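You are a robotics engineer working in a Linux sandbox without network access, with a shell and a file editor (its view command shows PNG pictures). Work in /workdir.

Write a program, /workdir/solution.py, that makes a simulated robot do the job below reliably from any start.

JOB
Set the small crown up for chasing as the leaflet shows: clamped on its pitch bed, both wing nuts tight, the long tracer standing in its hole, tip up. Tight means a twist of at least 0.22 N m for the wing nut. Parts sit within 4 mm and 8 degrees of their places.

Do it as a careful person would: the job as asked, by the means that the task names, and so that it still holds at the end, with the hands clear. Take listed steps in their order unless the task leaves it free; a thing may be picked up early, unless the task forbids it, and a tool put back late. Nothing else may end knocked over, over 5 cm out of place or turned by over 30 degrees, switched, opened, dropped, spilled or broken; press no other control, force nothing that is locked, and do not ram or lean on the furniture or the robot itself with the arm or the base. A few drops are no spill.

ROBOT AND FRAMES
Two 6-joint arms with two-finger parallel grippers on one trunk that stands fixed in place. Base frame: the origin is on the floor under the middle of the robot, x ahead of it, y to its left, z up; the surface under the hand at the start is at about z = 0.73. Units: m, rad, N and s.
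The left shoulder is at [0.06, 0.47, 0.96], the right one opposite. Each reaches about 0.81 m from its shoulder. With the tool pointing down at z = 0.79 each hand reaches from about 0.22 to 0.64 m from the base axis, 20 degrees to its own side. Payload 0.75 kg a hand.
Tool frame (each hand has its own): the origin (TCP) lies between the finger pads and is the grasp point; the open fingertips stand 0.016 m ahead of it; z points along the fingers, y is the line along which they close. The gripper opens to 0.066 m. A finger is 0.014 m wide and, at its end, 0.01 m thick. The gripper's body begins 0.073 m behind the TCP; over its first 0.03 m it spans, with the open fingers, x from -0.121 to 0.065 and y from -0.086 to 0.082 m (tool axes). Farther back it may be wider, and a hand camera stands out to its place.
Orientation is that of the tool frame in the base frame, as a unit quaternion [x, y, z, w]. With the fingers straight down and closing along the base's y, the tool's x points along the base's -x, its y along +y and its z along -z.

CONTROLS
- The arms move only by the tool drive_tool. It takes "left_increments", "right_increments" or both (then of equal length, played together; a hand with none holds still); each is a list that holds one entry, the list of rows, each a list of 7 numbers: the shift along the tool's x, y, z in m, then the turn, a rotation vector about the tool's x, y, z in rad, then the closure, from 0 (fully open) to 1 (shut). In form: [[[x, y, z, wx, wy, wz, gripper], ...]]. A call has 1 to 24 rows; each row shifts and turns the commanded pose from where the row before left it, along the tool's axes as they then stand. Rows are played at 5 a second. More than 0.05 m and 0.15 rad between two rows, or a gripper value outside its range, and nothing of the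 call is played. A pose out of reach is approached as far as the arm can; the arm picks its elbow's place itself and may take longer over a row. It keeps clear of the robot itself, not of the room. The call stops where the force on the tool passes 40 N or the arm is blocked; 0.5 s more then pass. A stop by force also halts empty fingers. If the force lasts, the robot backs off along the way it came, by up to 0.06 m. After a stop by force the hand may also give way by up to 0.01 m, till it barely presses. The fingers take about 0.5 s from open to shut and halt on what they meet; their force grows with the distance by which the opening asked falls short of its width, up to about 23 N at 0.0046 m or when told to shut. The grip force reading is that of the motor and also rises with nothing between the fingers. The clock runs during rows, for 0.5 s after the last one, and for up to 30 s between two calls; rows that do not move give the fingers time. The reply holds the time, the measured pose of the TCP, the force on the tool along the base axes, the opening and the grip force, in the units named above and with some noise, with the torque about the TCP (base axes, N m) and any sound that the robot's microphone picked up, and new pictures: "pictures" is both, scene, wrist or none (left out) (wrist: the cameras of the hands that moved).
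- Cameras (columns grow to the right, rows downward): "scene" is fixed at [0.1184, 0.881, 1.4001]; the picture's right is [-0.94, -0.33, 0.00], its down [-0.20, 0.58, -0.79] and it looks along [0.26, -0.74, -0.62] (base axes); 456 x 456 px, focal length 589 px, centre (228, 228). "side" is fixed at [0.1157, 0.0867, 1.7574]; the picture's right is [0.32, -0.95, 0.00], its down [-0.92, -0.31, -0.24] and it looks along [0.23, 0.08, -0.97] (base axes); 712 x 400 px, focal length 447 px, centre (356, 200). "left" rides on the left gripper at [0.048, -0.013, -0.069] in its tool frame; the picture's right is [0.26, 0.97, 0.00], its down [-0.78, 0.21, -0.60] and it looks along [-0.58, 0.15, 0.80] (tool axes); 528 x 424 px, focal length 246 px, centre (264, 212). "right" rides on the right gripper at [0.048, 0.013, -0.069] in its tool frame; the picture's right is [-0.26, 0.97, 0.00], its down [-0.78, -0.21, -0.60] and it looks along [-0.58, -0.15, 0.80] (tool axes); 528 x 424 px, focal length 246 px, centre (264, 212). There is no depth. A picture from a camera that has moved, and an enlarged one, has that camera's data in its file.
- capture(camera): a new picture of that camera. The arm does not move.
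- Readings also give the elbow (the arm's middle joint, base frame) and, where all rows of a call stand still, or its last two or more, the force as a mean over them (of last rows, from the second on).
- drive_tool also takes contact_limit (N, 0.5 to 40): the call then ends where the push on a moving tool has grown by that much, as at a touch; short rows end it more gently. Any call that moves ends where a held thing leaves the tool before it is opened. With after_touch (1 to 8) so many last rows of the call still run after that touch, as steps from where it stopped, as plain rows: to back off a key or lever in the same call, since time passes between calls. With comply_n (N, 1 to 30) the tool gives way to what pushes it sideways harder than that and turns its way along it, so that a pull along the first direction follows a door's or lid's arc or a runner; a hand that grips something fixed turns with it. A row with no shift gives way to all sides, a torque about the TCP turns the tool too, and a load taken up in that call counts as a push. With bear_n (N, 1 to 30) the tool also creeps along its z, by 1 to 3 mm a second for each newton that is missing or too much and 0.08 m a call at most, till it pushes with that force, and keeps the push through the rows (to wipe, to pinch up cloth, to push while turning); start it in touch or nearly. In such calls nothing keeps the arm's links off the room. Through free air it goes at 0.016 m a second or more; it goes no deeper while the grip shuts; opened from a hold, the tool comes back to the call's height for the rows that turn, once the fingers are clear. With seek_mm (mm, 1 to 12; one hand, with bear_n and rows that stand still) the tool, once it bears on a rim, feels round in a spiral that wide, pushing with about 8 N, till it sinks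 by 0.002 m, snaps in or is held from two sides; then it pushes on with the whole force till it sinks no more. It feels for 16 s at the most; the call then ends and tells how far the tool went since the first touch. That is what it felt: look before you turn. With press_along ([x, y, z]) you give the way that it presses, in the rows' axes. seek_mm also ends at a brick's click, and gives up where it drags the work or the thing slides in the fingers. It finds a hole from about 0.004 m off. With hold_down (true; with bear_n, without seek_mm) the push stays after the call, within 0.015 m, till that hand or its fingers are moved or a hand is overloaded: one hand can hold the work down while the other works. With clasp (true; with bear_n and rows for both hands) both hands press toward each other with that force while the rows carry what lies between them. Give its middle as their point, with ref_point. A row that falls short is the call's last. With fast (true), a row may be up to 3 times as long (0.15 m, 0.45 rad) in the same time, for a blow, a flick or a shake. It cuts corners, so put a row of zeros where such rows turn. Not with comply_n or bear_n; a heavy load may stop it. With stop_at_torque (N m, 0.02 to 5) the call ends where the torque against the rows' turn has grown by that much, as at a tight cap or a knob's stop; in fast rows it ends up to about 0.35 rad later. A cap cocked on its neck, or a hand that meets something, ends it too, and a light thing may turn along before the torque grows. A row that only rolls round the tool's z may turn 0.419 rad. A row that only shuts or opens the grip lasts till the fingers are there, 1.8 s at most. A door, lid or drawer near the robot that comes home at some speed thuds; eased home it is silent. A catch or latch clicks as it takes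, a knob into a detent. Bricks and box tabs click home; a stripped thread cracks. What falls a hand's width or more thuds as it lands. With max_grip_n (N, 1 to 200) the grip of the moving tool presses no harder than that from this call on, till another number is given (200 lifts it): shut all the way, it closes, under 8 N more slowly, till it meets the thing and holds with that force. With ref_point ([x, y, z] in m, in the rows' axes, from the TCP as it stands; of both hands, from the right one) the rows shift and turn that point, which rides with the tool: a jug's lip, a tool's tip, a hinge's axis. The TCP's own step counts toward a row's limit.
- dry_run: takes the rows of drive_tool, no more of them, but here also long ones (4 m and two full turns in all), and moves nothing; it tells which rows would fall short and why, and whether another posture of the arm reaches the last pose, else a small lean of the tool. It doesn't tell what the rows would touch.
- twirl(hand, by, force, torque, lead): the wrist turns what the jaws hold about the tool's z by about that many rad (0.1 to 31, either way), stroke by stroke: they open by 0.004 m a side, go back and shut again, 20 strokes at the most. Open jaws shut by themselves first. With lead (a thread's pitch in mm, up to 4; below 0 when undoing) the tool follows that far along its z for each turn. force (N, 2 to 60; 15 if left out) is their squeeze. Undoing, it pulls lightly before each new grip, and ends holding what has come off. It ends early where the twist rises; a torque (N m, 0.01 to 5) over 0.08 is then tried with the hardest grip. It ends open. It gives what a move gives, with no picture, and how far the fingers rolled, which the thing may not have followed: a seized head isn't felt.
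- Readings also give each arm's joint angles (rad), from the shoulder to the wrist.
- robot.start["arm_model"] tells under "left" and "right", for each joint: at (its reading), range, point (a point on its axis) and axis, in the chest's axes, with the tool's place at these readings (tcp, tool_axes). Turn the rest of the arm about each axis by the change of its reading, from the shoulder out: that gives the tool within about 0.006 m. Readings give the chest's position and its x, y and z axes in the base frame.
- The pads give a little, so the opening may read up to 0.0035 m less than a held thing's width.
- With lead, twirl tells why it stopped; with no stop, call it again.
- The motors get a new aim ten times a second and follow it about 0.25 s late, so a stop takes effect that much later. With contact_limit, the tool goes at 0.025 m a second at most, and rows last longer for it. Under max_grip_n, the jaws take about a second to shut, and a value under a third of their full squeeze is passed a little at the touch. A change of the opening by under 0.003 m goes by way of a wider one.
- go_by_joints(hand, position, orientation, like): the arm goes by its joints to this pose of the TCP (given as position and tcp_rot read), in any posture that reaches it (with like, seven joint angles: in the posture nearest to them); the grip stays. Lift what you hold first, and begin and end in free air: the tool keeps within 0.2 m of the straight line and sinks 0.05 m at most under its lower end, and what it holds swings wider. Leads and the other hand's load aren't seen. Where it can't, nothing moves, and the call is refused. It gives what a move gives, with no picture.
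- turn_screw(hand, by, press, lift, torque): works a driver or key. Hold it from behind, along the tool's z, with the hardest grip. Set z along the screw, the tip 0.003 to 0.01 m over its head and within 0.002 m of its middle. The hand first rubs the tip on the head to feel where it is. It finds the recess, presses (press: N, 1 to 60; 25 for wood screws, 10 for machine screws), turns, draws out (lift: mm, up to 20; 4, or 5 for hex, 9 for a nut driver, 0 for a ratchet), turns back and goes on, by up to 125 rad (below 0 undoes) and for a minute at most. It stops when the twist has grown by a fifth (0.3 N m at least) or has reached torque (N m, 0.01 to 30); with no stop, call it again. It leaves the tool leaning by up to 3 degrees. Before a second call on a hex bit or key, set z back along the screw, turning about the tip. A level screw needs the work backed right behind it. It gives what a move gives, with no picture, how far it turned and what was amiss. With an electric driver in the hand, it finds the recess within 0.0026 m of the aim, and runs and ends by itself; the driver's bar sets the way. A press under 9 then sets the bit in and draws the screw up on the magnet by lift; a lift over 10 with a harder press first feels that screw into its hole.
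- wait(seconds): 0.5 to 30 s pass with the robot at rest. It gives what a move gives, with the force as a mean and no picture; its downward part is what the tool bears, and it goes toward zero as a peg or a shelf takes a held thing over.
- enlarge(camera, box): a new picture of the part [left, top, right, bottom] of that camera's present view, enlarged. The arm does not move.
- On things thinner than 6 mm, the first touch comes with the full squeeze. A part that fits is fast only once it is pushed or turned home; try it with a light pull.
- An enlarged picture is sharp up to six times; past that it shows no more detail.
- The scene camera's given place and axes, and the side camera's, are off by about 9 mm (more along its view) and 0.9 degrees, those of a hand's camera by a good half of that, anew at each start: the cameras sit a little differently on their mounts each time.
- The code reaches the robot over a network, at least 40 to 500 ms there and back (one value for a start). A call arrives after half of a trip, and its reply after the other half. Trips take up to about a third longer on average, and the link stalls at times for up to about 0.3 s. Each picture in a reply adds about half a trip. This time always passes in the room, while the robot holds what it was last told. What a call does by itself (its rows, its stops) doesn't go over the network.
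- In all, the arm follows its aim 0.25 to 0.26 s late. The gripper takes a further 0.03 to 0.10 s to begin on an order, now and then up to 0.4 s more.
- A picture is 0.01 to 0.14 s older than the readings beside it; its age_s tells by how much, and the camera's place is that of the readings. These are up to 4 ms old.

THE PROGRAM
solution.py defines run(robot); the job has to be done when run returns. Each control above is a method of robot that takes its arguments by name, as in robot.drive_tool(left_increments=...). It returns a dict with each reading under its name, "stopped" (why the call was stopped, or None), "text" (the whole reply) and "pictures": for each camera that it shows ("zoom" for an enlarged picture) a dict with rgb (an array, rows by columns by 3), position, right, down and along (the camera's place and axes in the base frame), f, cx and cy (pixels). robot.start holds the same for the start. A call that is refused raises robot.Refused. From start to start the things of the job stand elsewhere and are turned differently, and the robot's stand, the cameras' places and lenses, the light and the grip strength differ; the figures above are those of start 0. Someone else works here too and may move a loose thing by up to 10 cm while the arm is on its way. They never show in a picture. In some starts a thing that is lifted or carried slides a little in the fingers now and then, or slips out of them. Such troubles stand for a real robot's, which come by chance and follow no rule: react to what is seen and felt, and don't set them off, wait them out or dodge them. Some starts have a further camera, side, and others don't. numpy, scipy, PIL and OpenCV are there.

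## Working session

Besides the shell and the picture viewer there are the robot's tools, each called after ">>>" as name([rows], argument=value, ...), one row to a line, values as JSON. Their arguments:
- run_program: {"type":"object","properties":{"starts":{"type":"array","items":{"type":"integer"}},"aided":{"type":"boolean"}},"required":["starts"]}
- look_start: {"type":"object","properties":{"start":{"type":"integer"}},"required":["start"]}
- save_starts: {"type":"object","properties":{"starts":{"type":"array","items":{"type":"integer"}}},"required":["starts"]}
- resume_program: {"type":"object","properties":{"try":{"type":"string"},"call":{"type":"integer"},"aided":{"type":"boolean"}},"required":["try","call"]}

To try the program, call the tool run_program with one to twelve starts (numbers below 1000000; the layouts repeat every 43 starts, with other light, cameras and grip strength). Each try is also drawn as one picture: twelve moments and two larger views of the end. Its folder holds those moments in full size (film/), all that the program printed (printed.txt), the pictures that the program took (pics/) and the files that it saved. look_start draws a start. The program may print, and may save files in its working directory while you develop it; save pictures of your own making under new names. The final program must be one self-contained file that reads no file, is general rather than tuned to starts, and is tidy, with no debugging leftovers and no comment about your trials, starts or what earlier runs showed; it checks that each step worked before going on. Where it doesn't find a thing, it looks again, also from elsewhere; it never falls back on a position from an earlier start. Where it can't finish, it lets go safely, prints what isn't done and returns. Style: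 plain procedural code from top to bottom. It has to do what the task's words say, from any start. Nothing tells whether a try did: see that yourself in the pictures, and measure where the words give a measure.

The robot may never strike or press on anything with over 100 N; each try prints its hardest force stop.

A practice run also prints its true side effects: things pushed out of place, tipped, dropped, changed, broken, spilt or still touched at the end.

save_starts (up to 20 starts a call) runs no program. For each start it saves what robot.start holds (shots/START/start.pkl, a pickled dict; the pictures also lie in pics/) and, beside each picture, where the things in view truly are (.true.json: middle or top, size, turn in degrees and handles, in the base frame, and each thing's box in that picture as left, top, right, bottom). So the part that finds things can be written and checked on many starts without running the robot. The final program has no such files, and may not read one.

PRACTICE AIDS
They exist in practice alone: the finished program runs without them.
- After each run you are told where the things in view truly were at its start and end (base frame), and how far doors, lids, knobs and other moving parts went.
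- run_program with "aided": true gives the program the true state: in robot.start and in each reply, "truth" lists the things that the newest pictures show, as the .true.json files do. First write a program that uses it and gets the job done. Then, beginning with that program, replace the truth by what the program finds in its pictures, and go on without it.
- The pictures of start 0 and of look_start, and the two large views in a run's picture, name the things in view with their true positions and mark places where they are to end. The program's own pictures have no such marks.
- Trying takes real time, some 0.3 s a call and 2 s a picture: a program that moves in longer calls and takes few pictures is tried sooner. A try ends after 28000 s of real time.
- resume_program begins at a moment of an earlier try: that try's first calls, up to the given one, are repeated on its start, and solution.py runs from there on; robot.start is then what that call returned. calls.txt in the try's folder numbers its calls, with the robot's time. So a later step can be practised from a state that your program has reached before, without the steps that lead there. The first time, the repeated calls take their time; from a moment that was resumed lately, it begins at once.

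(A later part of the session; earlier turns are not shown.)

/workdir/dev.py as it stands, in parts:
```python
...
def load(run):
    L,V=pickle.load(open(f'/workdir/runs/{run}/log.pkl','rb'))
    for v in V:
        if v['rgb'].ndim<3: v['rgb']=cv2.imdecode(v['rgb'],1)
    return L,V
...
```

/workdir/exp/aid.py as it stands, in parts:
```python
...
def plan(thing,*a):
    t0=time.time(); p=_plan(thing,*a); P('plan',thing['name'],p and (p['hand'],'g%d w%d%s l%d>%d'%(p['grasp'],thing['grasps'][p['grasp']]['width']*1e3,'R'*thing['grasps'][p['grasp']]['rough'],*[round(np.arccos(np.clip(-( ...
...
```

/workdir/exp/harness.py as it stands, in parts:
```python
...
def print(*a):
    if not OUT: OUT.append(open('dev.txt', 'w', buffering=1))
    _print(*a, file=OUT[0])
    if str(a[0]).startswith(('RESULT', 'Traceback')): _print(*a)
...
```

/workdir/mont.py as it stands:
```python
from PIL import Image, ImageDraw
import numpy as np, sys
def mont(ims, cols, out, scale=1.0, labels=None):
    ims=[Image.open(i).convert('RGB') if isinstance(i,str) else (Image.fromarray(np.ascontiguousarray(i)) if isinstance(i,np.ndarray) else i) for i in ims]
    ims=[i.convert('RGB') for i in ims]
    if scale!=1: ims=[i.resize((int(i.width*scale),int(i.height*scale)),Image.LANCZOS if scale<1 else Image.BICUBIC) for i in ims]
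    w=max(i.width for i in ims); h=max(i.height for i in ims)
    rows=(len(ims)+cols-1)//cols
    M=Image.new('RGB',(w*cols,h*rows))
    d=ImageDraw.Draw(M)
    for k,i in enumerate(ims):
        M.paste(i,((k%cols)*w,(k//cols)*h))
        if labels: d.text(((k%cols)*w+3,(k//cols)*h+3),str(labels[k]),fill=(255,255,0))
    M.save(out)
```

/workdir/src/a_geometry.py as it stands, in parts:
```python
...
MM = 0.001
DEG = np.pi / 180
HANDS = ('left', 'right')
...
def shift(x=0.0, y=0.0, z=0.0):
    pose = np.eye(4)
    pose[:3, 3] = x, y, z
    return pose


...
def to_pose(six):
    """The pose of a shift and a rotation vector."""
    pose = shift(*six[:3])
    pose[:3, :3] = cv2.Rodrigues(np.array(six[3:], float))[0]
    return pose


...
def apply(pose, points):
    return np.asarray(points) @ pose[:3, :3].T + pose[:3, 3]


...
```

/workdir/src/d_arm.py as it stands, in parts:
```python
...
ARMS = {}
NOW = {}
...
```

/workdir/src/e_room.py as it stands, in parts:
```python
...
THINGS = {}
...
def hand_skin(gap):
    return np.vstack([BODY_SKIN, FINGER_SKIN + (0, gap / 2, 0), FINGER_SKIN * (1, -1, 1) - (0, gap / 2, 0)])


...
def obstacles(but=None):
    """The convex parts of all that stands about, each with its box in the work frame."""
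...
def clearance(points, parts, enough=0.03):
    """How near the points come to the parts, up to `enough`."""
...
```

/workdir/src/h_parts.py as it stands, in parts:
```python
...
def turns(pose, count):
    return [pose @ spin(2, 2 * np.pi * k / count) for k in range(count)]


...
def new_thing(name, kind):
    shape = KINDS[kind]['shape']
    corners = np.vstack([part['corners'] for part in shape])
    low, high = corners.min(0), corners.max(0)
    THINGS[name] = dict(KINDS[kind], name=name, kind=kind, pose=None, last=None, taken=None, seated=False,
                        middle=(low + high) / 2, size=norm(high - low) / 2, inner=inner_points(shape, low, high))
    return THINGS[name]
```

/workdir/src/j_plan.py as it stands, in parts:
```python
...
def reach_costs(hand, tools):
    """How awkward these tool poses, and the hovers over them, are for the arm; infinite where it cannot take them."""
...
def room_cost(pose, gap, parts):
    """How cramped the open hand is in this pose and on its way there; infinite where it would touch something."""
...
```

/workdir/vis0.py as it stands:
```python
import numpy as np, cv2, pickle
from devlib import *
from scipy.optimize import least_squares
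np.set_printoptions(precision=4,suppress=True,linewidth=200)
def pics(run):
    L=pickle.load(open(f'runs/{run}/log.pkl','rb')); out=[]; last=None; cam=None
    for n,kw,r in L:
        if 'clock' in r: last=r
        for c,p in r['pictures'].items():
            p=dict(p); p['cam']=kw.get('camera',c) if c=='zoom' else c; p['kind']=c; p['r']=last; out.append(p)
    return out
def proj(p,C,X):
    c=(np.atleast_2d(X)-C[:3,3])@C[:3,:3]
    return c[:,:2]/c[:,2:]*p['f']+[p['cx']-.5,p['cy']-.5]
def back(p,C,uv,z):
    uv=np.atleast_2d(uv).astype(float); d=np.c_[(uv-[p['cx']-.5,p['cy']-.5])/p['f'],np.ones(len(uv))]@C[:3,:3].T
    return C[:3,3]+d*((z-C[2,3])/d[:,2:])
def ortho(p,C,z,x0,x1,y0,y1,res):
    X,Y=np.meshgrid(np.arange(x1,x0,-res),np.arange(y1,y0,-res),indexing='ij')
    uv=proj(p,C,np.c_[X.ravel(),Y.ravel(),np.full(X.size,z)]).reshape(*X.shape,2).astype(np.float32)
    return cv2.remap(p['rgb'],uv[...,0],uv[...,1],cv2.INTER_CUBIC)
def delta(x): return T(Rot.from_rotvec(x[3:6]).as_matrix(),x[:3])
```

>>> run_program(starts=[184,185,186,188,189,190,191,192,193,194], aided=true)

```text
start 184: the program ran to its end; ended at 1111 s after 448 calls; force stops 0; side effects: none; picture: runs/060_start184/film.png
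truly, at the start (base frame, m): pitch bed middle [0.512, 0.273, 0.76], turned 14.0 degrees; small pitch-filled crown middle [0.377, 0.297, 0.78], turned 0.0 degrees; clamp bar middle [0.401, -0.187, 0.752], turned -90.0 degrees; long tracer middle [0.55, -0.233, 0.764], turned -90.0 degrees; wing nut middle [0.293, -0.135, 0.756], turned 100.0 degrees; wing nut middle [0.624, -0.131, 0.756], turned -7.0 degrees; chasing clamp middle [0.417, 0.052, 0.807], turned -90.0 degrees; grey work board middle [0.452, 0.052, 0.747], turned -90.0 degrees
truly, at the end (base frame, m): pitch bed middle [0.417, 0.077, 0.784], turned -91.0 degrees; small pitch-filled crown middle [0.417, 0.073, 0.815], turned 0.0 degrees; clamp bar middle [0.417, 0.098, 0.852], turned 90.0 degrees; long tracer middle [0.55, -0.233, 0.764], turned -90.0 degrees; wing nut middle [0.293, -0.135, 0.756], turned 100.0 degrees; wing nut middle [0.555, -0.046, 0.756], turned -178.0 degrees; blue name plate middle [0.417, 0.555, 0.766], turned -90.0 degrees; red name plate middle [0.465, 0.555, 0.766], turned -90.0 degrees; yellow name plate middle [0.513, 0.555, 0.766], turned -90.0 degrees; plate block middle [0.465, 0.555, 0.74], turned -90.0 degrees
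RESULT ['first wing nut tight', 'second wing nut tight', 'both wing nuts tried again', 'tracer in its hole'] calls 448 t 1110.9

start 185: the program ran to its end; ended at 1769 s after 982 calls; force stops 0; side effects: none; picture: runs/060_start185/film.png
truly, at the start (base frame, m): pitch bed middle [0.461, 0.224, 0.76], turned -99.0 degrees; small pitch-filled crown middle [0.377, 0.247, 0.78], turned 0.0 degrees; clamp bar middle [0.553, -0.138, 0.752], turned -7.0 degrees; long tracer middle [0.55, -0.283, 0.764], turned -90.0 degrees; wing nut middle [0.376, -0.147, 0.756], turned 9.0 degrees; wing nut middle [0.609, -0.147, 0.756], turned 89.0 degrees; chasing clamp middle [0.417, 0.002, 0.807], turned -90.0 degrees; grey work board middle [0.452, 0.002, 0.747], turned -90.0 degrees
truly, at the end (base frame, m): pitch bed middle [0.417, 0.027, 0.784], turned -90.0 degrees; small pitch-filled crown middle [0.418, 0.021, 0.815], turned -180.0 degrees; clamp bar middle [0.417, 0.049, 0.852], turned -90.0 degrees; long tracer middle [0.417, -0.083, 0.803], turned -89.0 degrees; wing nut middle [0.485, 0.048, 0.871], turned -172.0 degrees; wing nut middle [0.349, 0.048, 0.871], turned -20.0 degrees; blue name plate middle [0.417, 0.505, 0.766], turned -90.0 degrees; red name plate middle [0.465, 0.505, 0.766], turned -90.0 degrees; yellow name plate middle [0.513, 0.505, 0.766], turned -90.0 degrees; plate block middle [0.465, 0.505, 0.74], turned -90.0 degrees; blue checked cloth middle [0.503, 0.681, 0.747]
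RESULT OK calls 982 t 1769.1

start 186: the program ran to its end; ended at 1533 s after 854 calls; force stops 0; side effects: none; picture: runs/060_start186/film.png
truly, at the start (base frame, m): pitch bed middle [0.533, 0.158, 0.76], turned -95.0 degrees; small pitch-filled crown middle [0.327, 0.447, 0.78], turned 0.0 degrees; clamp bar middle [0.41, -0.026, 0.756], turned -94.0 degrees; long tracer middle [0.5, -0.083, 0.764], turned -90.0 degrees; wing nut middle [0.294, -0.052, 0.756], turned -105.0 degrees; wing nut middle [0.323, -0.179, 0.741], turned 26.0 degrees; chasing clamp middle [0.367, 0.202, 0.807], turned -90.0 degrees; grey work board middle [0.402, 0.202, 0.747], turned -90.0 degrees; leaflet middle [0.721, 0.131, 0.863], turned -93.0 degrees
truly, at the end (base frame, m): pitch bed middle [0.366, 0.228, 0.784], turned -90.0 degrees; small pitch-filled crown middle [0.366, 0.222, 0.815], turned -179.0 degrees; clamp bar middle [0.367, 0.249, 0.852], turned 90.0 degrees; long tracer middle [0.366, 0.118, 0.803], turned 90.0 degrees; wing nut middle [0.435, 0.249, 0.871], turned 155.0 degrees; wing nut middle [0.299, 0.249, 0.871], turned -104.0 degrees; chasing clamp middle [0.367, 0.203, 0.807], turned -90.0 degrees; grey work board middle [0.402, 0.202, 0.747], turned -90.0 degrees; blue name plate middle [0.367, 0.705, 0.766], turned -90.0 degrees; red name plate middle [0.415, 0.705, 0.766], turned -90.0 degrees; yellow name plate middle [0.463, 0.705, 0.766], turned -90.0 degrees; plate block middle [0.415, 0.705, 0.74], turned -90.0 degrees
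RESULT OK calls 854 t 1532.6

start 188: the program ran to its end; ended at 1455 s after 899 calls; force stops 0; side effects: none; picture: runs/060_start188/film.png
truly, at the start (base frame, m): pitch bed middle [0.632, 0.382, 0.76], turned 123.0 degrees; small pitch-filled crown middle [0.427, 0.347, 0.78], turned 0.0 degrees; clamp bar middle [0.487, -0.088, 0.761], turned -90.0 degrees; long tracer middle [0.6, -0.183, 0.764], turned -90.0 degrees; wing nut middle [0.484, -0.198, 0.756], turned -110.0 degrees; wing nut middle [0.556, -0.253, 0.756], turned -90.0 degrees; chasing clamp middle [0.467, 0.102, 0.807], turned -90.0 degrees; grey work board middle [0.502, 0.102, 0.747], turned -90.0 degrees
truly, at the end (base frame, m): pitch bed middle [0.467, 0.126, 0.784], turned -90.0 degrees; small pitch-filled crown middle [0.468, 0.12, 0.815], turned 0.0 degrees; clamp bar middle [0.467, 0.148, 0.852], turned -90.0 degrees; long tracer middle [0.467, 0.017, 0.803], turned -89.0 degrees; wing nut middle [0.535, 0.148, 0.871], turned -132.0 degrees; wing nut middle [0.399, 0.148, 0.871], turned -19.0 degrees; blue name plate middle [0.467, 0.605, 0.766], turned -90.0 degrees; red name plate middle [0.515, 0.605, 0.766], turned -90.0 degrees; plate block middle [0.515, 0.605, 0.74], turned -90.0 degrees; yellow name plate middle [0.563, 0.605, 0.766], turned -90.0 degrees
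RESULT OK calls 899 t 1455.4

start 189: the program ran to its end; ended at 887 s after 427 calls; force stops 0; side effects: none; picture: runs/060_start189/film.png
truly, at the start (base frame, m): pitch bed middle [0.536, 0.261, 0.76], turned 130.0 degrees; small pitch-filled crown middle [0.327, 0.247, 0.78], turned 0.0 degrees; clamp bar middle [0.477, -0.355, 0.752], turned -89.0 degrees; long tracer middle [0.5, -0.283, 0.764], turned -90.0 degrees; wing nut middle [0.552, -0.107, 0.756], turned 130.0 degrees; wing nut middle [0.312, -0.223, 0.756], turned -131.0 degrees; chasing clamp middle [0.367, 0.002, 0.807], turned -90.0 degrees; grey work board middle [0.402, 0.002, 0.747], turned -90.0 degrees; leaflet middle [0.705, -0.071, 0.863], turned -89.0 degrees
truly, at the end (base frame, m): pitch bed middle [0.367, 0.026, 0.784], turned -90.0 degrees; small pitch-filled crown middle [0.367, 0.021, 0.815], turned 0.0 degrees; clamp bar middle [0.367, 0.048, 0.852], turned -90.0 degrees; long tracer middle [0.5, -0.283, 0.764], turned -90.0 degrees; wing nut middle [0.519, -0.009, 0.752], turned -130.0 degrees; wing nut middle [0.312, -0.223, 0.756], turned -131.0 degrees; blue name plate middle [0.367, 0.505, 0.766], turned -90.0 degrees; red name plate middle [0.415, 0.505, 0.766], turned -90.0 degrees; yellow name plate middle [0.463, 0.505, 0.766], turned -90.0 degrees; plate block middle [0.415, 0.505, 0.74], turned -90.0 degrees; divider middle [0.615, 0.478, 0.768], turned -90.0 degrees; blue checked cloth middle [0.454, 0.681, 0.747]; divider middle [0.615, 0.522, 0.768], turned -90.0 degrees; slotted block middle [0.615, 0.5, 0.74], turned -90.0 degrees
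RESULT ['first wing nut tight', 'second wing nut tight', 'both wing nuts tried again', 'tracer in its hole'] calls 427 t 886.8

start 190: the program ran to its end; ended at 1702 s after 968 calls; force stops 0; side effects: none; picture: runs/060_start190/film.png
truly, at the start (base frame, m): pitch bed middle [0.513, 0.147, 0.76], turned 97.0 degrees; small pitch-filled crown middle [0.377, 0.197, 0.78], turned 0.0 degrees; clamp bar middle [0.521, -0.257, 0.752], turned 125.0 degrees; long tracer middle [0.55, -0.333, 0.764], turned -90.0 degrees; wing nut middle [0.364, -0.295, 0.756], turned 152.0 degrees; wing nut middle [0.386, -0.447, 0.738], turned -3.0 degrees; chasing clamp middle [0.417, -0.048, 0.807], turned -90.0 degrees; grey work board middle [0.452, -0.048, 0.747], turned -90.0 degrees
truly, at the end (base frame, m): pitch bed middle [0.417, -0.023, 0.784], turned -91.0 degrees; small pitch-filled crown middle [0.418, -0.029, 0.815], turned -1.0 degrees; clamp bar middle [0.417, -0.001, 0.852], turned -90.0 degrees; long tracer middle [0.417, -0.133, 0.803], turned -89.0 degrees; wing nut middle [0.485, -0.002, 0.871], turned -82.0 degrees; wing nut middle [0.349, -0.002, 0.871], turned -6.0 degrees; blue name plate middle [0.417, 0.455, 0.766], turned -90.0 degrees; red name plate middle [0.465, 0.455, 0.766], turned -90.0 degrees; yellow name plate middle [0.513, 0.455, 0.766], turned -90.0 degrees; plate block middle [0.465, 0.455, 0.74], turned -90.0 degrees; blue checked cloth middle [0.503, 0.631, 0.747]
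RESULT OK calls 968 t 1701.5

start 191: the program ran to its end; ended at 1690 s after 911 calls; force stops 0; side effects: none; picture: runs/060_start191/film.png
truly, at the start (base frame, m): pitch bed middle [0.522, 0.246, 0.76], turned 41.0 degrees; small pitch-filled crown middle [0.327, 0.247, 0.78], turned 0.0 degrees; clamp bar middle [0.367, -0.263, 0.756], turned 141.0 degrees; long tracer middle [0.5, -0.283, 0.764], turned -90.0 degrees; wing nut middle [0.506, -0.159, 0.756], turned 81.0 degrees; wing nut middle [0.373, -0.387, 0.738], turned 35.0 degrees; chasing clamp middle [0.367, 0.002, 0.807], turned -90.0 degrees; grey work board middle [0.402, 0.002, 0.747], turned -90.0 degrees; leaflet middle [0.714, -0.047, 0.863], turned -90.0 degrees
truly, at the end (base frame, m): pitch bed middle [0.367, 0.027, 0.784], turned -91.0 degrees; small pitch-filled crown middle [0.367, 0.023, 0.815], turned -1.0 degrees; clamp bar middle [0.367, 0.048, 0.852], turned 90.0 degrees; long tracer middle [0.334, -0.085, 0.782], turned -147.0 degrees; wing nut middle [0.435, 0.048, 0.871], turned 87.0 degrees; wing nut middle [0.299, 0.048, 0.871], turned -20.0 degrees; blue name plate middle [0.367, 0.505, 0.766], turned -90.0 degrees; red name plate middle [0.415, 0.505, 0.766], turned -90.0 degrees; yellow name plate middle [0.463, 0.505, 0.766], turned -90.0 degrees; plate block middle [0.415, 0.505, 0.74], turned -90.0 degrees; divider middle [0.615, 0.478, 0.768], turned -90.0 degrees; blue checked cloth middle [0.453, 0.681, 0.747]; divider middle [0.615, 0.522, 0.768], turned -90.0 degrees; slotted block middle [0.615, 0.5, 0.74], turned -90.0 degrees
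RESULT OK calls 911 t 1689.9

start 192: the program ran to its end; ended at 1635 s after 555 calls; force stops 0; side effects: none; picture: runs/060_start192/film.png
truly, at the start (base frame, m): pitch bed middle [0.581, 0.412, 0.76], turned 108.0 degrees; small pitch-filled crown middle [0.427, 0.347, 0.78], turned 0.0 degrees; clamp bar middle [0.456, -0.248, 0.752], turned 93.0 degrees; long tracer middle [0.6, -0.183, 0.764], turned -90.0 degrees; wing nut middle [0.609, -0.222, 0.756], turned -1.0 degrees; wing nut middle [0.357, -0.123, 0.756], turned 170.0 degrees; chasing clamp middle [0.467, 0.102, 0.807], turned -90.0 degrees; grey work board middle [0.502, 0.102, 0.747], turned -90.0 degrees
truly, at the end (base frame, m): pitch bed middle [0.468, 0.127, 0.784], turned -90.0 degrees; small pitch-filled crown middle [0.468, 0.122, 0.815], turned -1.0 degrees; clamp bar middle [0.467, 0.148, 0.852], turned -90.0 degrees; long tracer middle [0.6, -0.183, 0.764], turned -90.0 degrees; wing nut middle [0.609, -0.222, 0.756], turned -1.0 degrees; wing nut middle [0.547, 0.064, 0.785], turned 150.0 degrees; blue name plate middle [0.467, 0.605, 0.766], turned -90.0 degrees; red name plate middle [0.515, 0.605, 0.766], turned -90.0 degrees; plate block middle [0.515, 0.605, 0.74], turned -90.0 degrees; yellow name plate middle [0.563, 0.605, 0.766], turned -90.0 degrees
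RESULT ['first wing nut tight', 'second wing nut tight', 'both wing nuts tried again', 'tracer in its hole'] calls 555 t 1634.9

start 193: the program ran to its end; ended at 1888 s after 749 calls; force stops 0; side effects: cc nut0 is still touched; picture: runs/060_start193/film.png
truly, at the start (base frame, m): pitch bed middle [0.427, 0.264, 0.76], turned 111.0 degrees; small pitch-filled crown middle [0.327, 0.247, 0.78], turned 0.0 degrees; clamp bar middle [0.407, -0.232, 0.752], turned -87.0 degrees; long tracer middle [0.5, -0.283, 0.764], turned -90.0 degrees; wing nut middle [0.529, -0.117, 0.756], turned -113.0 degrees; wing nut middle [0.491, -0.064, 0.756], turned 172.0 degrees; chasing clamp middle [0.367, 0.002, 0.807], turned -90.0 degrees; grey work board middle [0.402, 0.002, 0.747], turned -90.0 degrees; leaflet middle [0.718, 0.027, 0.863], turned -88.0 degrees
truly, at the end (base frame, m): pitch bed middle [0.368, 0.026, 0.784], turned -90.0 degrees; small pitch-filled crown middle [0.367, 0.022, 0.815], turned -180.0 degrees; clamp bar middle [0.368, 0.049, 0.852], turned -90.0 degrees; long tracer middle [0.5, -0.283, 0.764], turned -90.0 degrees; wing nut middle [0.069, 0.071, 0.15], turned -73.0 degrees; wing nut middle [0.435, 0.048, 0.871], turned 158.0 degrees; blue name plate middle [0.367, 0.505, 0.766], turned -90.0 degrees; red name plate middle [0.415, 0.505, 0.766], turned -90.0 degrees; yellow name plate middle [0.463, 0.505, 0.766], turned -90.0 degrees; plate block middle [0.415, 0.505, 0.74], turned -90.0 degrees; divider middle [0.615, 0.478, 0.768], turned -90.0 degrees; blue checked cloth middle [0.454, 0.681, 0.747]; divider middle [0.615, 0.522, 0.768], turned -90.0 degrees; slotted block middle [0.615, 0.5, 0.74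], turned -90.0 degrees
RESULT ['second wing nut tight', 'both wing nuts tried again', 'tracer in its hole'] calls 749 t 1888.2

start 194: the program ran to its end; ended at 1232 s after 804 calls; force stops 0; side effects: none; picture: runs/060_start194/film.png
truly, at the start (base frame, m): pitch bed middle [0.553, 0.235, 0.76], turned 90.0 degrees; small pitch-filled crown middle [0.377, 0.297, 0.78], turned 0.0 degrees; clamp bar middle [0.376, -0.29, 0.752], turned 91.0 degrees; long tracer middle [0.55, -0.233, 0.764], turned -90.0 degrees; wing nut middle [0.41, -0.101, 0.756], turned -165.0 degrees; wing nut middle [0.544, -0.28, 0.756], turned -50.0 degrees; chasing clamp middle [0.417, 0.052, 0.807], turned -90.0 degrees; grey work board middle [0.452, 0.052, 0.747], turned -90.0 degrees
truly, at the end (base frame, m): pitch bed middle [0.418, 0.076, 0.784], turned -90.0 degrees; small pitch-filled crown middle [0.418, 0.072, 0.815], turned 0.0 degrees; clamp bar middle [0.417, 0.098, 0.852], turned 90.0 degrees; long tracer middle [0.417, -0.033, 0.803], turned -91.0 degrees; wing nut middle [0.485, 0.098, 0.871], turned -172.0 degrees; wing nut middle [0.349, 0.098, 0.871], turned -138.0 degrees; blue name plate middle [0.417, 0.555, 0.766], turned -90.0 degrees; red name plate middle [0.465, 0.555, 0.766], turned -90.0 degrees; yellow name plate middle [0.513, 0.555, 0.766], turned -90.0 degrees; plate block middle [0.465, 0.555, 0.74], turned -90.0 degrees
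RESULT OK calls 804 t 1232.4
```

```bash
cd /workdir; f(){ sed -n "/$2/,\$p" runs/060_start$1/dev.txt | grep -vE "CK|sight|carried|wiggle" | cut -c1-165 | head -${3:-40}; }; echo == 184; f 184 "SEAT bar" 42; echo == 189; f 189 "SEAT bar" 36
```

```text
== 184
#275 SEAT bar left t 564.0
#275 plan nut ('right', 'g26 w17 l30>30', '[-60.  -70.   31.6] [0. 0. 0.]', False, 8.6) 21.4s
#280  confirm nut True s0.65 moved [ 1.4 -1.3  0.1] [-0.3  0.4 -0.1] T[2.3 0.3 0.8] y-7.0 t0
#289   lower 8 [-0.8 -0.4  0.2] [-0.1  0.4  0. ] F [-11.9, -8.4, 3.9]
#293   held True s0.68 moved [-0.3  0.6 -1.7] [-0.  -0.5  0.1] gap 0.0169 at [ 207.2 -182.4   42.2] [-0.4  0.  -7.4] T[1.2 0.7 2.1] y-7.0 t1
#293  put_down 
#294  DROPPING nut row 6 15 [ 94.7 -98.6  76.9] [ 0.8 -0.4 -4.1]
#297  TRAVEL FAILED right [-64.1 -70.6  94. ] [ -0.1 -29.1   0.1] [ 1.16  0.67  1.41 -0.62  0.95  1.5 ] 
#297   LOST nut [ 95. -99.  15.]
#297   held FAIL s0.68 moved [0. 0. 0.] [0. 0. 0.] gap 0.0002 at [ 94.6 -99.1  78.1] [ 0.9 -0.6 -4.2] T[-43.5  -1.2  78. ] y-178.0 t180
#301  study nut s0.23 NONE [146. -97.  11.] T[138 -98  11] y-178.0 t180
#304  study nut s0.22 NONE [140. -94.  11.] T[138 -98  11] y-178.0 t180
#307  study nut s0.26 NONE [ 143. -100.   11.] T[138 -98  11] y-178.0 t180
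#320  study nut s0.33 NONE [143. -97.  11.] T[138 -98  11] y-178.0 t180
#323  study nut s0.27 NONE [140. -94.  11.] T[138 -98  11] y-178.0 t180
#326  study nut s0.25 NONE [ 143. -100.   11.] T[138 -98  11] y-178.0 t180
#329  study nut s0.26 NONE [ 143. -100.   11.] T[138 -98  11] y-178.0 t180
#332  study nut s0.22 NONE [140. -94.  11.] T[138 -98  11] y-178.0 t180
#335  study nut s0.24 NONE [ 143. -100.   11.] T[138 -98  11] y-178.0 t180
#339  study nut s0.17 NONE [ 74. -58. 126.] T[138 -98  11] y-178.0 t180
#447 SEAT nut FAILED t 1104.6
RESULT ['first wing nut tight', 'second wing nut tight', 'both wing nuts tried again', 'tracer in its hole'] calls 448 t 1110.9
== 189
#364 SEAT bar left t 704.4
#364 plan nut ('right', 'g6 w40 l20>20', '[ 68.   46.  122.5] [  0.   0. -30.]', True, 4.7) 0.0s
#369  confirm nut True s0.61 moved [ 0.6 -0.4  0.3] [ 0.4 -0.2  0.1] T[1.9 1.4 0.6] y130.0 t0
#377   lower 7 [-0.7 -0.7 -0.9] [0.1 0.3 0.2] F [-0.1, -0.4, 2.9]
#381   held True s0.67 moved [ 0.2 -0.4 -1.4] [ 0.   0.8 -0.4] gap 0.0394 at [ 184.9 -109.    43.8] [ -0.3   0.2 -49.5] T[1.  1.  1.7] y130.0 t0
#383  DROPPING nut row 6 8 [ 82.2  30.4 166.3] [ -0.4   0.1 -30. ]
#386   LOST nut [83. 30. 15.]
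#389  confirm nut FAIL s0.13 moved [ 0.7  0.7 -0. ] [ -0.2  -0.4 -81.1] T[152 -11   7] y-130.0 t120
#393  confirm nut FAIL s0.15 moved [ 1.7 -4.8 -0.4] [ 0.3  0.  60.3] T[152 -11   7] y-130.0 t120
#396  confirm nut FAIL s0.19 moved [ 2.8 -4.4 -0.5] [  0.6   0.3 133.7] T[152 -11   7] y-130.0 t120
#399  confirm nut FAIL s0.14 moved [-2.7  1.8 -0.2] [-0.1  0.   6.8] T[152 -11   7] y-130.0 t120
#401  check_clamp False [([0.367, 0.002, 0.807], -90.0)]
#405  study nut s0.22 NONE [113.  38. 126.] T[152 -11   7] y-130.0 t120
#408  study nut s0.19 NONE [110.  -1. 126.] T[152 -11   7] y-130.0 t120
#411  study nut s0.16 NONE [131.  23. 126.] T[152 -11   7] y-130.0 t120
#423  study nut s0.67 [146.2  -3.4  13.4] [119.8  -0.   49.7] T[1.5 1.5 1. ] y-130.0 t120
#423 plan nut None 17.9s
#426  study nut s0.68 [146.5  -3.2  12.7] [119.9   0.   49.6] T[1.8 1.6 0.2] y-130.0 t120
#426 plan nut None 35.9s
#426  DRAG nut False [154.  -9.   7.] None
#426 SEAT nut FAILED t 856.0
RESULT ['first wing nut tight', 'second wing nut tight', 'both wing nuts tried again', 'tracer in its hole'] calls 427 t 886.8
```

```bash
cd /workdir; f(){ sed -n "/$2/,\$p" runs/060_start$1/dev.txt | grep -vE "CK|sight|carried|wiggle" | cut -c1-165 | head -${3:-40}; }; echo == 191;  tail -12 runs/060_start191/dev.txt | cut -c1-165; echo == 192; f 192 "SEAT bar" 45; echo == 193; f 193 "TIGHTEN nut\|TIGHTEN other" 14
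```

```text
== 191
#887 plan tracer ('right', 'g42 w9 l50>40', '[  0.  -85.   58.3] [0. 0. 0.]', True, 7.1) 2.6s
#890  confirm tracer True s0.74 moved [-1.3  2.7 -0.2] [-0.3 -1.  -1. ] T[-0.1 -0.4 -0.7] y-121.0 t90
#898   lower 7 [-0.8 -0.7 -0.3] [0.1 0.3 0.1] F [-4.5, -3.2, 2.6]
#902   held True s0.80 moved [ 0.  -0.1  0. ] [-0.8 -1.1 -1.1] gap 0.0088 at [-31.3 -83.5  77.3] [32.  87.3  1.3] T[-0.1 -0.6 -0.7] y-121.0 t90
#903  DROPPING tracer row 4 22 [-19.6 -74.6 150.6] [59.7 78.9 28.9]
#906  TRAVEL FAILED right [-11.7 -84.6 108.7] [  0.1 -38.6  -1.4] [ 1.17  0.49  1.75 -0.95  0.85  1.73] 
#906   carried False [-4.6  6.8 57.6] [-1.0, 0.0, -3.6]
#906   LOST tracer [-19. -74.  15.]
#909  confirm tracer True s0.51 moved [-0.7  0.2 -0.7] [ 0.  -0.2 -0.2] T[32.3  2.2 20.8] y-147.0 t90
#909 SEAT tracer right t 1684.0
CK tracer call 909
RESULT OK calls 911 t 1689.9
== 192
#248 SEAT bar left t 510.7
#248 plan other nut ('left', 'g4 w40 l30>30', '[ 68.   46.  122.5] [  0.   0. 165.]', True, 5.0) 0.3s
#252  confirm other nut True s0.60 moved [-1.1  0.1  0.2] [-0.7  0.4  0.1] T[-0.7  0.3 -0.7] y170.0 t0
#259   lower 6 [-0.9  0.6  0.3] [-0.2  0.2 -0.1] F [-5.0, 6.5, 3.1]
#263   held True s0.70 moved [-1.   0.5 -0.5] [ 0.   0.  -0.8] gap 0.0394 at [-112.  -223.2   40.8] [  0.2  -0.9 169.8] T[-0.8 -0.2 -0.3] y169.0 t1
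#264  DROPPING other nut row 16 17 [ 65.3  25.7 159.8] [ -0.2  -0.1 165.9]
#267  TRAVEL FAILED left [ 69.   52.1 192.1] [   0.5  -30.5 -106. ] [ 0.42  0.74  0.95  0.51  1.38 -1.44] 
#267   LOST other nut [65. 26. 15.]
#270  confirm other nut FAIL s0.19 moved [-2.1 -1.6 -0.1] [  0.7   0.6 -89.2] T[ 50 -28  40] y165.0 t98
#274  confirm other nut FAIL s0.13 moved [-2.1  4.5 -0.2] [-0.1 -0.  25.9] T[ 50 -28  40] y165.0 t98
#277  confirm other nut FAIL s0.15 moved [ 1.8 -3.9 -0.1] [-0.3  0.2 42.5] T[ 50 -28  40] y165.0 t98
#280  confirm other nut FAIL s0.26 moved [-0.7  8.7  9.2] [-0.4 -5.2 95.6] T[ 50 -28  40] y165.0 t98
#282  check_clamp False [([0.467, 0.102, 0.807], -90.0)]
#285  study other nut s0.29 NONE [ 47.  17. 126.] T[ 50 -28  40] y165.0 t98
#288  study other nut s0.26 NONE [ 38. -22. 126.] T[ 50 -28  40] y165.0 t98
#291  study other nut s0.27 NONE [ 47.  -4. 126.] T[ 50 -28  40] y165.0 t98
#304  study other nut s0.68 [ 47.2 -39.1  40.9] [ 98.4   0.  162. ] T[ 0.6 -0.8 -0.7] y165.0 t98
#304 plan other nut None 49.7s
#307  study other nut s0.66 [ 47.4 -39.1  41.7] [ 98.3   0.  163.1] T[ 0.5 -0.8  0.1] y165.0 t98
#307 plan other nut None 28.3s
#311  confirm other nut True s0.57 moved [ 0.4  0.7 -0.4] [-0.1  0.   0.6] T[ 0.8 -0.1 -0.3] y165.0 t98
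#318   lower 6 [-0.9  0.  14.2] [ 0.3 -0.3  0.2] F [0.9, -0.7, 2.6]
#320  DRAG other nut True [ 51. -29.  40.] [30.  0.  0.]
#324  study other nut s0.63 [ 69.  -45.1  41.2] [ 98.5   0.  156.6] T[ 0.3 -0.1 -0.4] y153.0 t98
#324 plan other nut None 21.0s
#327  study other nut s0.32 NONE [ 86. -37.  11.] T[ 73 -35  40] y153.0 t98
#330  study other nut s0.65 [ 69.  -44.6  41. ] [ 98.2   0.  156.9] T[ 0.2  0.4 -0.6] y153.0 t98
#330 plan other nut None 19.7s
#333  confirm other nut True s0.61 moved [-0.3 -0.   0.5] [-0.1  0.  -0.1] T[-0.1  0.4 -0.1] y153.0 t98
#342   lower 8 [ 1.7 -0.5 13.5] [-0.8  0.1 -0.2] F [8.3, -5.9, 4.9]
#344  DRAG other nut True [ 73. -35.  39.] [10.  0.  0.]
#348  study other nut s0.29 NONE [ 92. -43.  11.] T[ 80 -38  40] y150.0 t98
#351  study other nut s0.23 NONE [ 89. -34.  11.] T[ 80 -38  40] y150.0 t98
#354  study other nut s0.25 NONE [ 80. -55.  11.] T[ 80 -38  40] y150.0 t98
#367  study other nut s0.24 NONE [ 77. -40.  11.] T[ 80 -38  40] y150.0 t98
#370  study other nut s0.30 NONE [ 89. -37.  11.] T[ 80 -38  40] y150.0 t98
#373  study other nut s0.26 NONE [ 80. -52.  11.] T[ 80 -38  40] y150.0 t98
#377  study other nut s0.35 NONE [ 77. -43.  11.] T[ 80 -38  40] y150.0 t98
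#380  study other nut s0.29 NONE [ 92. -34.  11.] T[ 80 -38  40] y150.0 t98
#383  study other nut s0.28 NONE [ 80. -55.  11.] T[ 80 -38  40] y150.0 t98
#386  study other nut s0.22 NONE [ 53.   5. 126.] T[ 80 -38  40] y150.0 t98
#389  study other nut s0.18 NONE [ 56. -31. 126.] T[ 80 -38  40] y150.0 t98
#392  study other nut s0.23 NONE [ 71. -10. 126.] T[ 80 -38  40] y150.0 t98
#431  study other nut s0.17 NONE [ 47. -28. 126.] T[ 80 -38  40] y150.0 t98
#434  study other nut s0.18 NONE [ 53. -40. 126.] T[ 80 -38  40] y150.0 t98
== 193
#530 TIGHTEN other nut True t 1157.5
#530 plan nut ('right', 'g12 w40 l11>10', '[-68.   46.  122.5] [  0.   0. 120.]', True, 3.2) 0.1s
#534  confirm nut True s0.70 moved [-1.2 -1.1  0.1] [0.  0.6 0.1] T[0.2 0.  0.8] y-113.0 t0
#543   lower 8 [-1.6 -1.8 -2.8] [-0.4  0.5 -0.3] F [-8.1, -7.4, 2.2]
#547   held True s0.69 moved [ 0.3 -0.2 -0.2] [ 0.3 -0.3 -0.3] gap 0.0396 at [ 160.2 -119.4   43. ] [ 0.9  0.6 67.1] T[0.4 0.7 0.9] y-113.0 t1
#549  DROPPING nut row 3 8 [-29.8   6.1 169.7] [ -0.1   0.2 120.2]
#552   LOST nut [-30.   7.  15.]
#555  check_clamp False [([0.367, 0.002, 0.807], -90.0)]
#558  study nut s0.00 NONE [-34.  44.  11.] T[ 68  46 126] y158.0 t0
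#560  study nut s0.00 NONE [56. 68. 11.] T[ 68  46 126] y158.0 t0
#561  study nut s0.25 NONE [-25.  80.  11.] T[ 68  46 126] y158.0 t0
#584  study nut s0.14 NONE [ 14.  50. 126.] T[ 68  46 126] y158.0 t0
#587  study nut s0.25 NONE [ 29.  44. 126.] T[ 68  46 126] y158.0 t0
#588  study nut s0.14 NONE [-64.  44. 126.] T[ 68  46 126] y158.0 t0
```

```bash
cd /workdir; ls runs/060_start189/*.pkl; cat > an85.py <<'EOF'
from dev import *
import dev,time,collections
def state(run,ck):
    a,t,n,_,_=pickle.load(open(f'runs/{run}/ck_{ck}.pkl','rb')); ARMS.update(a); NOW.update(n); THINGS.clear()
    for name,u in t.items():
        new_thing(name,u['kind']).update({k:u[k] for k in ('pose','last','taken','seated')})
def P6(p,e): return shift(*np.array(p)*MM)@to_pose([0,0,0,*Rotation.from_euler('xyz',e,degrees=True).as_rotvec()])
def why(t):
    parts=obstacles(t); out=[]
    for k,g in enumerate(t['grasps']):
        T=t['pose']@g['approach']; r=[reach_costs(h,T[None])[0] for h in HANDS]
        if min(r)<np.inf: out.append((k,int(g['width']*1e3),round(np.arccos(-T[2,2])/DEG),np.round(r,1).tolist(),round(float(room_cost(T,g['gap'],parts)),1)))
    print(len(out),'reachable; with room:',[o for o in out if o[-1]<np.inf])
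goals=turns(shift(.068,.046,.1225),24)
if __name__=='__main__':
  for run,name,p,e in (('060_start189','nut',(146.5,-3.2,12.7),(119.9,0,49.6)),('060_start192','other nut',(69,-44.6,41),(98.2,0,156.9))):
    state(run,'bar'); t=THINGS[name]; t['pose']=P6(p,e); why(t)
    c=collections.Counter(); _c=cheapest_way
    def cw(*a): r=_c(*a); c['n']+=1; c['cost']=r[0]; return r
    dev.cheapest_way=cw; t0=time.time(); print(plan(t,goals),c,time.time()-t0); dev.cheapest_way=_c
EOF
OMP_NUM_THREADS=1 timeout 500 python3 an85.py
```

```text
runs/060_start189/ck_bar.pkl
runs/060_start189/ck_bed.pkl
runs/060_start189/ck_crown.pkl
runs/060_start189/ck_nut.pkl
runs/060_start189/ck_ready.pkl
runs/060_start189/log.pkl
16 reachable; with room: []
None Counter({'cost': np.float64(inf), 'n': 12}) 15.415729522705078
35 reachable; with room: []
None Counter({'cost': np.float64(inf), 'n': 25}) 16.06330108642578
```

```bash
cd /workdir; cat > an86.py <<'EOF'
from an85 import *
for run,name,p,e in (('060_start189','nut',(146.5,-3.2,12.7),(119.9,0,49.6)),('060_start192','other nut',(69,-44.6,41),(98.2,0,156.9))):
    state(run,'bar'); t=THINGS[name]; t['pose']=P6(p,e); parts=obstacles(t); print(run)
    for k,g in enumerate(t['grasps']):
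        T=t['pose']@g['approach']; r=[reach_costs(h,T[None])[0] for h in HANDS]
        if min(r)<np.inf:
            pts=hand_skin(g['gap']); tips=pts[:,2]>.005; W=apply(T,pts)
            cs=[clearance(W[~tips],[q]) for q in parts]; j=int(np.argmin(cs))
            print('  ',k,int(g['width']*1e3),'l',round(np.arccos(-T[2,2])/DEG),'tips %.1f lowest %.1f body %.1f'%(clearance(W[tips],parts)*1e3,W[:,2].min()*1e3,cs[j]*1e3),(parts[j][2]*1e3).round())
EOF
OMP_NUM_THREADS=1 timeout 500 python3 an86.py
```

```text
060_start189
   233 40 l 24 tips -0.4 lowest -0.4 body -0.6 [ 76.  54. 103.]
   235 40 l 34 tips -1.0 lowest -1.0 body -5.0 [ 76.  54. 103.]
   253 40 l 25 tips 1.5 lowest 1.5 body -3.0 [ 76.  54. 103.]
   255 40 l 35 tips 1.5 lowest 1.5 body -5.5 [ 76.  54. 103.]
   260 20 l 28 tips -4.2 lowest -4.2 body -0.6 [ 82.  58. 115.]
   261 20 l 28 tips -4.2 lowest -4.2 body -20.2 [29. 67. 99.]
   274 20 l 38 tips -8.7 lowest -8.7 body -4.3 [ 85. 120.  32.]
   275 20 l 38 tips -8.7 lowest -8.7 body -11.3 [ 85. 120.  32.]
   276 20 l 26 tips -8.3 lowest -8.3 body 2.8 [220. 370.   0.]
   277 20 l 26 tips -8.3 lowest -8.3 body 2.5 [220. 370.   0.]
   288 20 l 49 tips -10.5 lowest -10.5 body -5.6 [ 85. 120.  32.]
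   289 20 l 49 tips -10.5 lowest -16.3 body -16.3 [220. 370.   0.]
   290 20 l 36 tips -10.5 lowest -10.5 body -1.3 [220. 370.   0.]
   291 20 l 36 tips -10.5 lowest -10.5 body -1.8 [220. 370.   0.]
   302 20 l 58 tips -9.0 lowest -9.0 body -8.3 [220. 370.   0.]
   303 20 l 58 tips -9.0 lowest -42.4 body -29.4 [220. 370.   0.]
060_start192
   154 3 l 61 tips -8.7 lowest 1.0 body -21.3 [ 30.  67. 100.]
   155 3 l 61 tips -8.3 lowest 1.0 body -23.9 [ 30.  67. 100.]
   210 3 l 61 tips -11.7 lowest 1.0 body -17.7 [ 30.  67. 100.]
   211 3 l 61 tips -11.7 lowest 1.0 body -18.9 [ 30.  67. 100.]
   232 40 l 46 tips 1.8 lowest 24.1 body 1.6 [28. 80. 55.]
   233 40 l 46 tips 1.8 lowest 33.4 body 1.2 [28. 80. 55.]
   234 40 l 56 tips 1.8 lowest -2.4 body -2.4 [220. 370.   0.]
   235 40 l 56 tips 1.8 lowest 31.5 body -0.1 [ 85. 120.  32.]
   252 40 l 47 tips 3.1 lowest 22.7 body 1.3 [28. 80. 55.]
   253 40 l 47 tips 3.1 lowest 34.7 body 1.7 [28. 80. 55.]
   254 40 l 57 tips 3.6 lowest -3.2 body -3.2 [220. 370.   0.]
   255 40 l 57 tips 3.6 lowest 31.6 body -0.0 [ 85. 120.  32.]
   268 20 l 14 tips 0.9 lowest 32.5 body -3.2 [ 72.  50. 124.]
   269 20 l 14 tips 0.9 lowest 32.5 body -5.2 [ 76.  54. 103.]
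   270 20 l 29 tips 0.9 lowest 32.5 body -5.2 [ 83.  59. 115.]
   271 20 l 29 tips 0.9 lowest 32.5 body -5.4 [ 76.  54. 124.]
   272 20 l 44 tips 0.9 lowest 27.3 body -13.5 [ 30.  67. 100.]
   273 20 l 44 tips 0.9 lowest 32.5 body -13.5 [ 30.  67. 100.]
   283 20 l 15 tips 0.7 lowest 32.3 body -4.0 [ 83.  59. 115.]
   284 20 l 30 tips 0.7 lowest 32.3 body -10.3 [ 30.  67. 100.]
   285 20 l 30 tips 0.7 lowest 32.3 body -16.6 [ 30.  67. 100.]
   296 20 l 15 tips 0.6 lowest 32.2 body -6.7 [ 76.  54. 124.]
   297 20 l 15 tips 0.6 lowest 32.2 body -6.7 [ 76.  54. 124.]
   298 20 l 30 tips 0.6 lowest 32.2 body -7.2 [ 76.  54. 124.]
   299 20 l 30 tips 0.6 lowest 32.2 body -8.7 [ 30.  67. 100.]
   300 20 l 45 tips 0.6 lowest 25.2 body -14.4 [ 30.  67. 100.]
   301 20 l 45 tips 0.6 lowest 32.2 body -11.2 [21. 10. 91.]
   310 20 l 15 tips 0.7 lowest 32.3 body -0.4 [ 83.  59. 115.]
   311 20 l 15 tips 0.7 lowest 32.3 body -0.4 [ 83.  59. 115.]
   312 20 l 30 tips 0.7 lowest 32.3 body -5.3 [ 83.  59. 115.]
   313 20 l 30 tips 0.7 lowest 32.3 body -5.3 [ 83.  59. 115.]
   314 20 l 45 tips 0.7 lowest 24.2 body -12.2 [21. 10. 91.]
   315 20 l 45 tips 0.7 lowest 32.3 body -11.8 [21. 10. 91.]
   328 20 l 46 tips 1.3 lowest 23.6 body -7.6 [ 85. 120.  32.]
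   329 20 l 46 tips 1.3 lowest 32.5 body -1.3 [28. 80. 55.]
```

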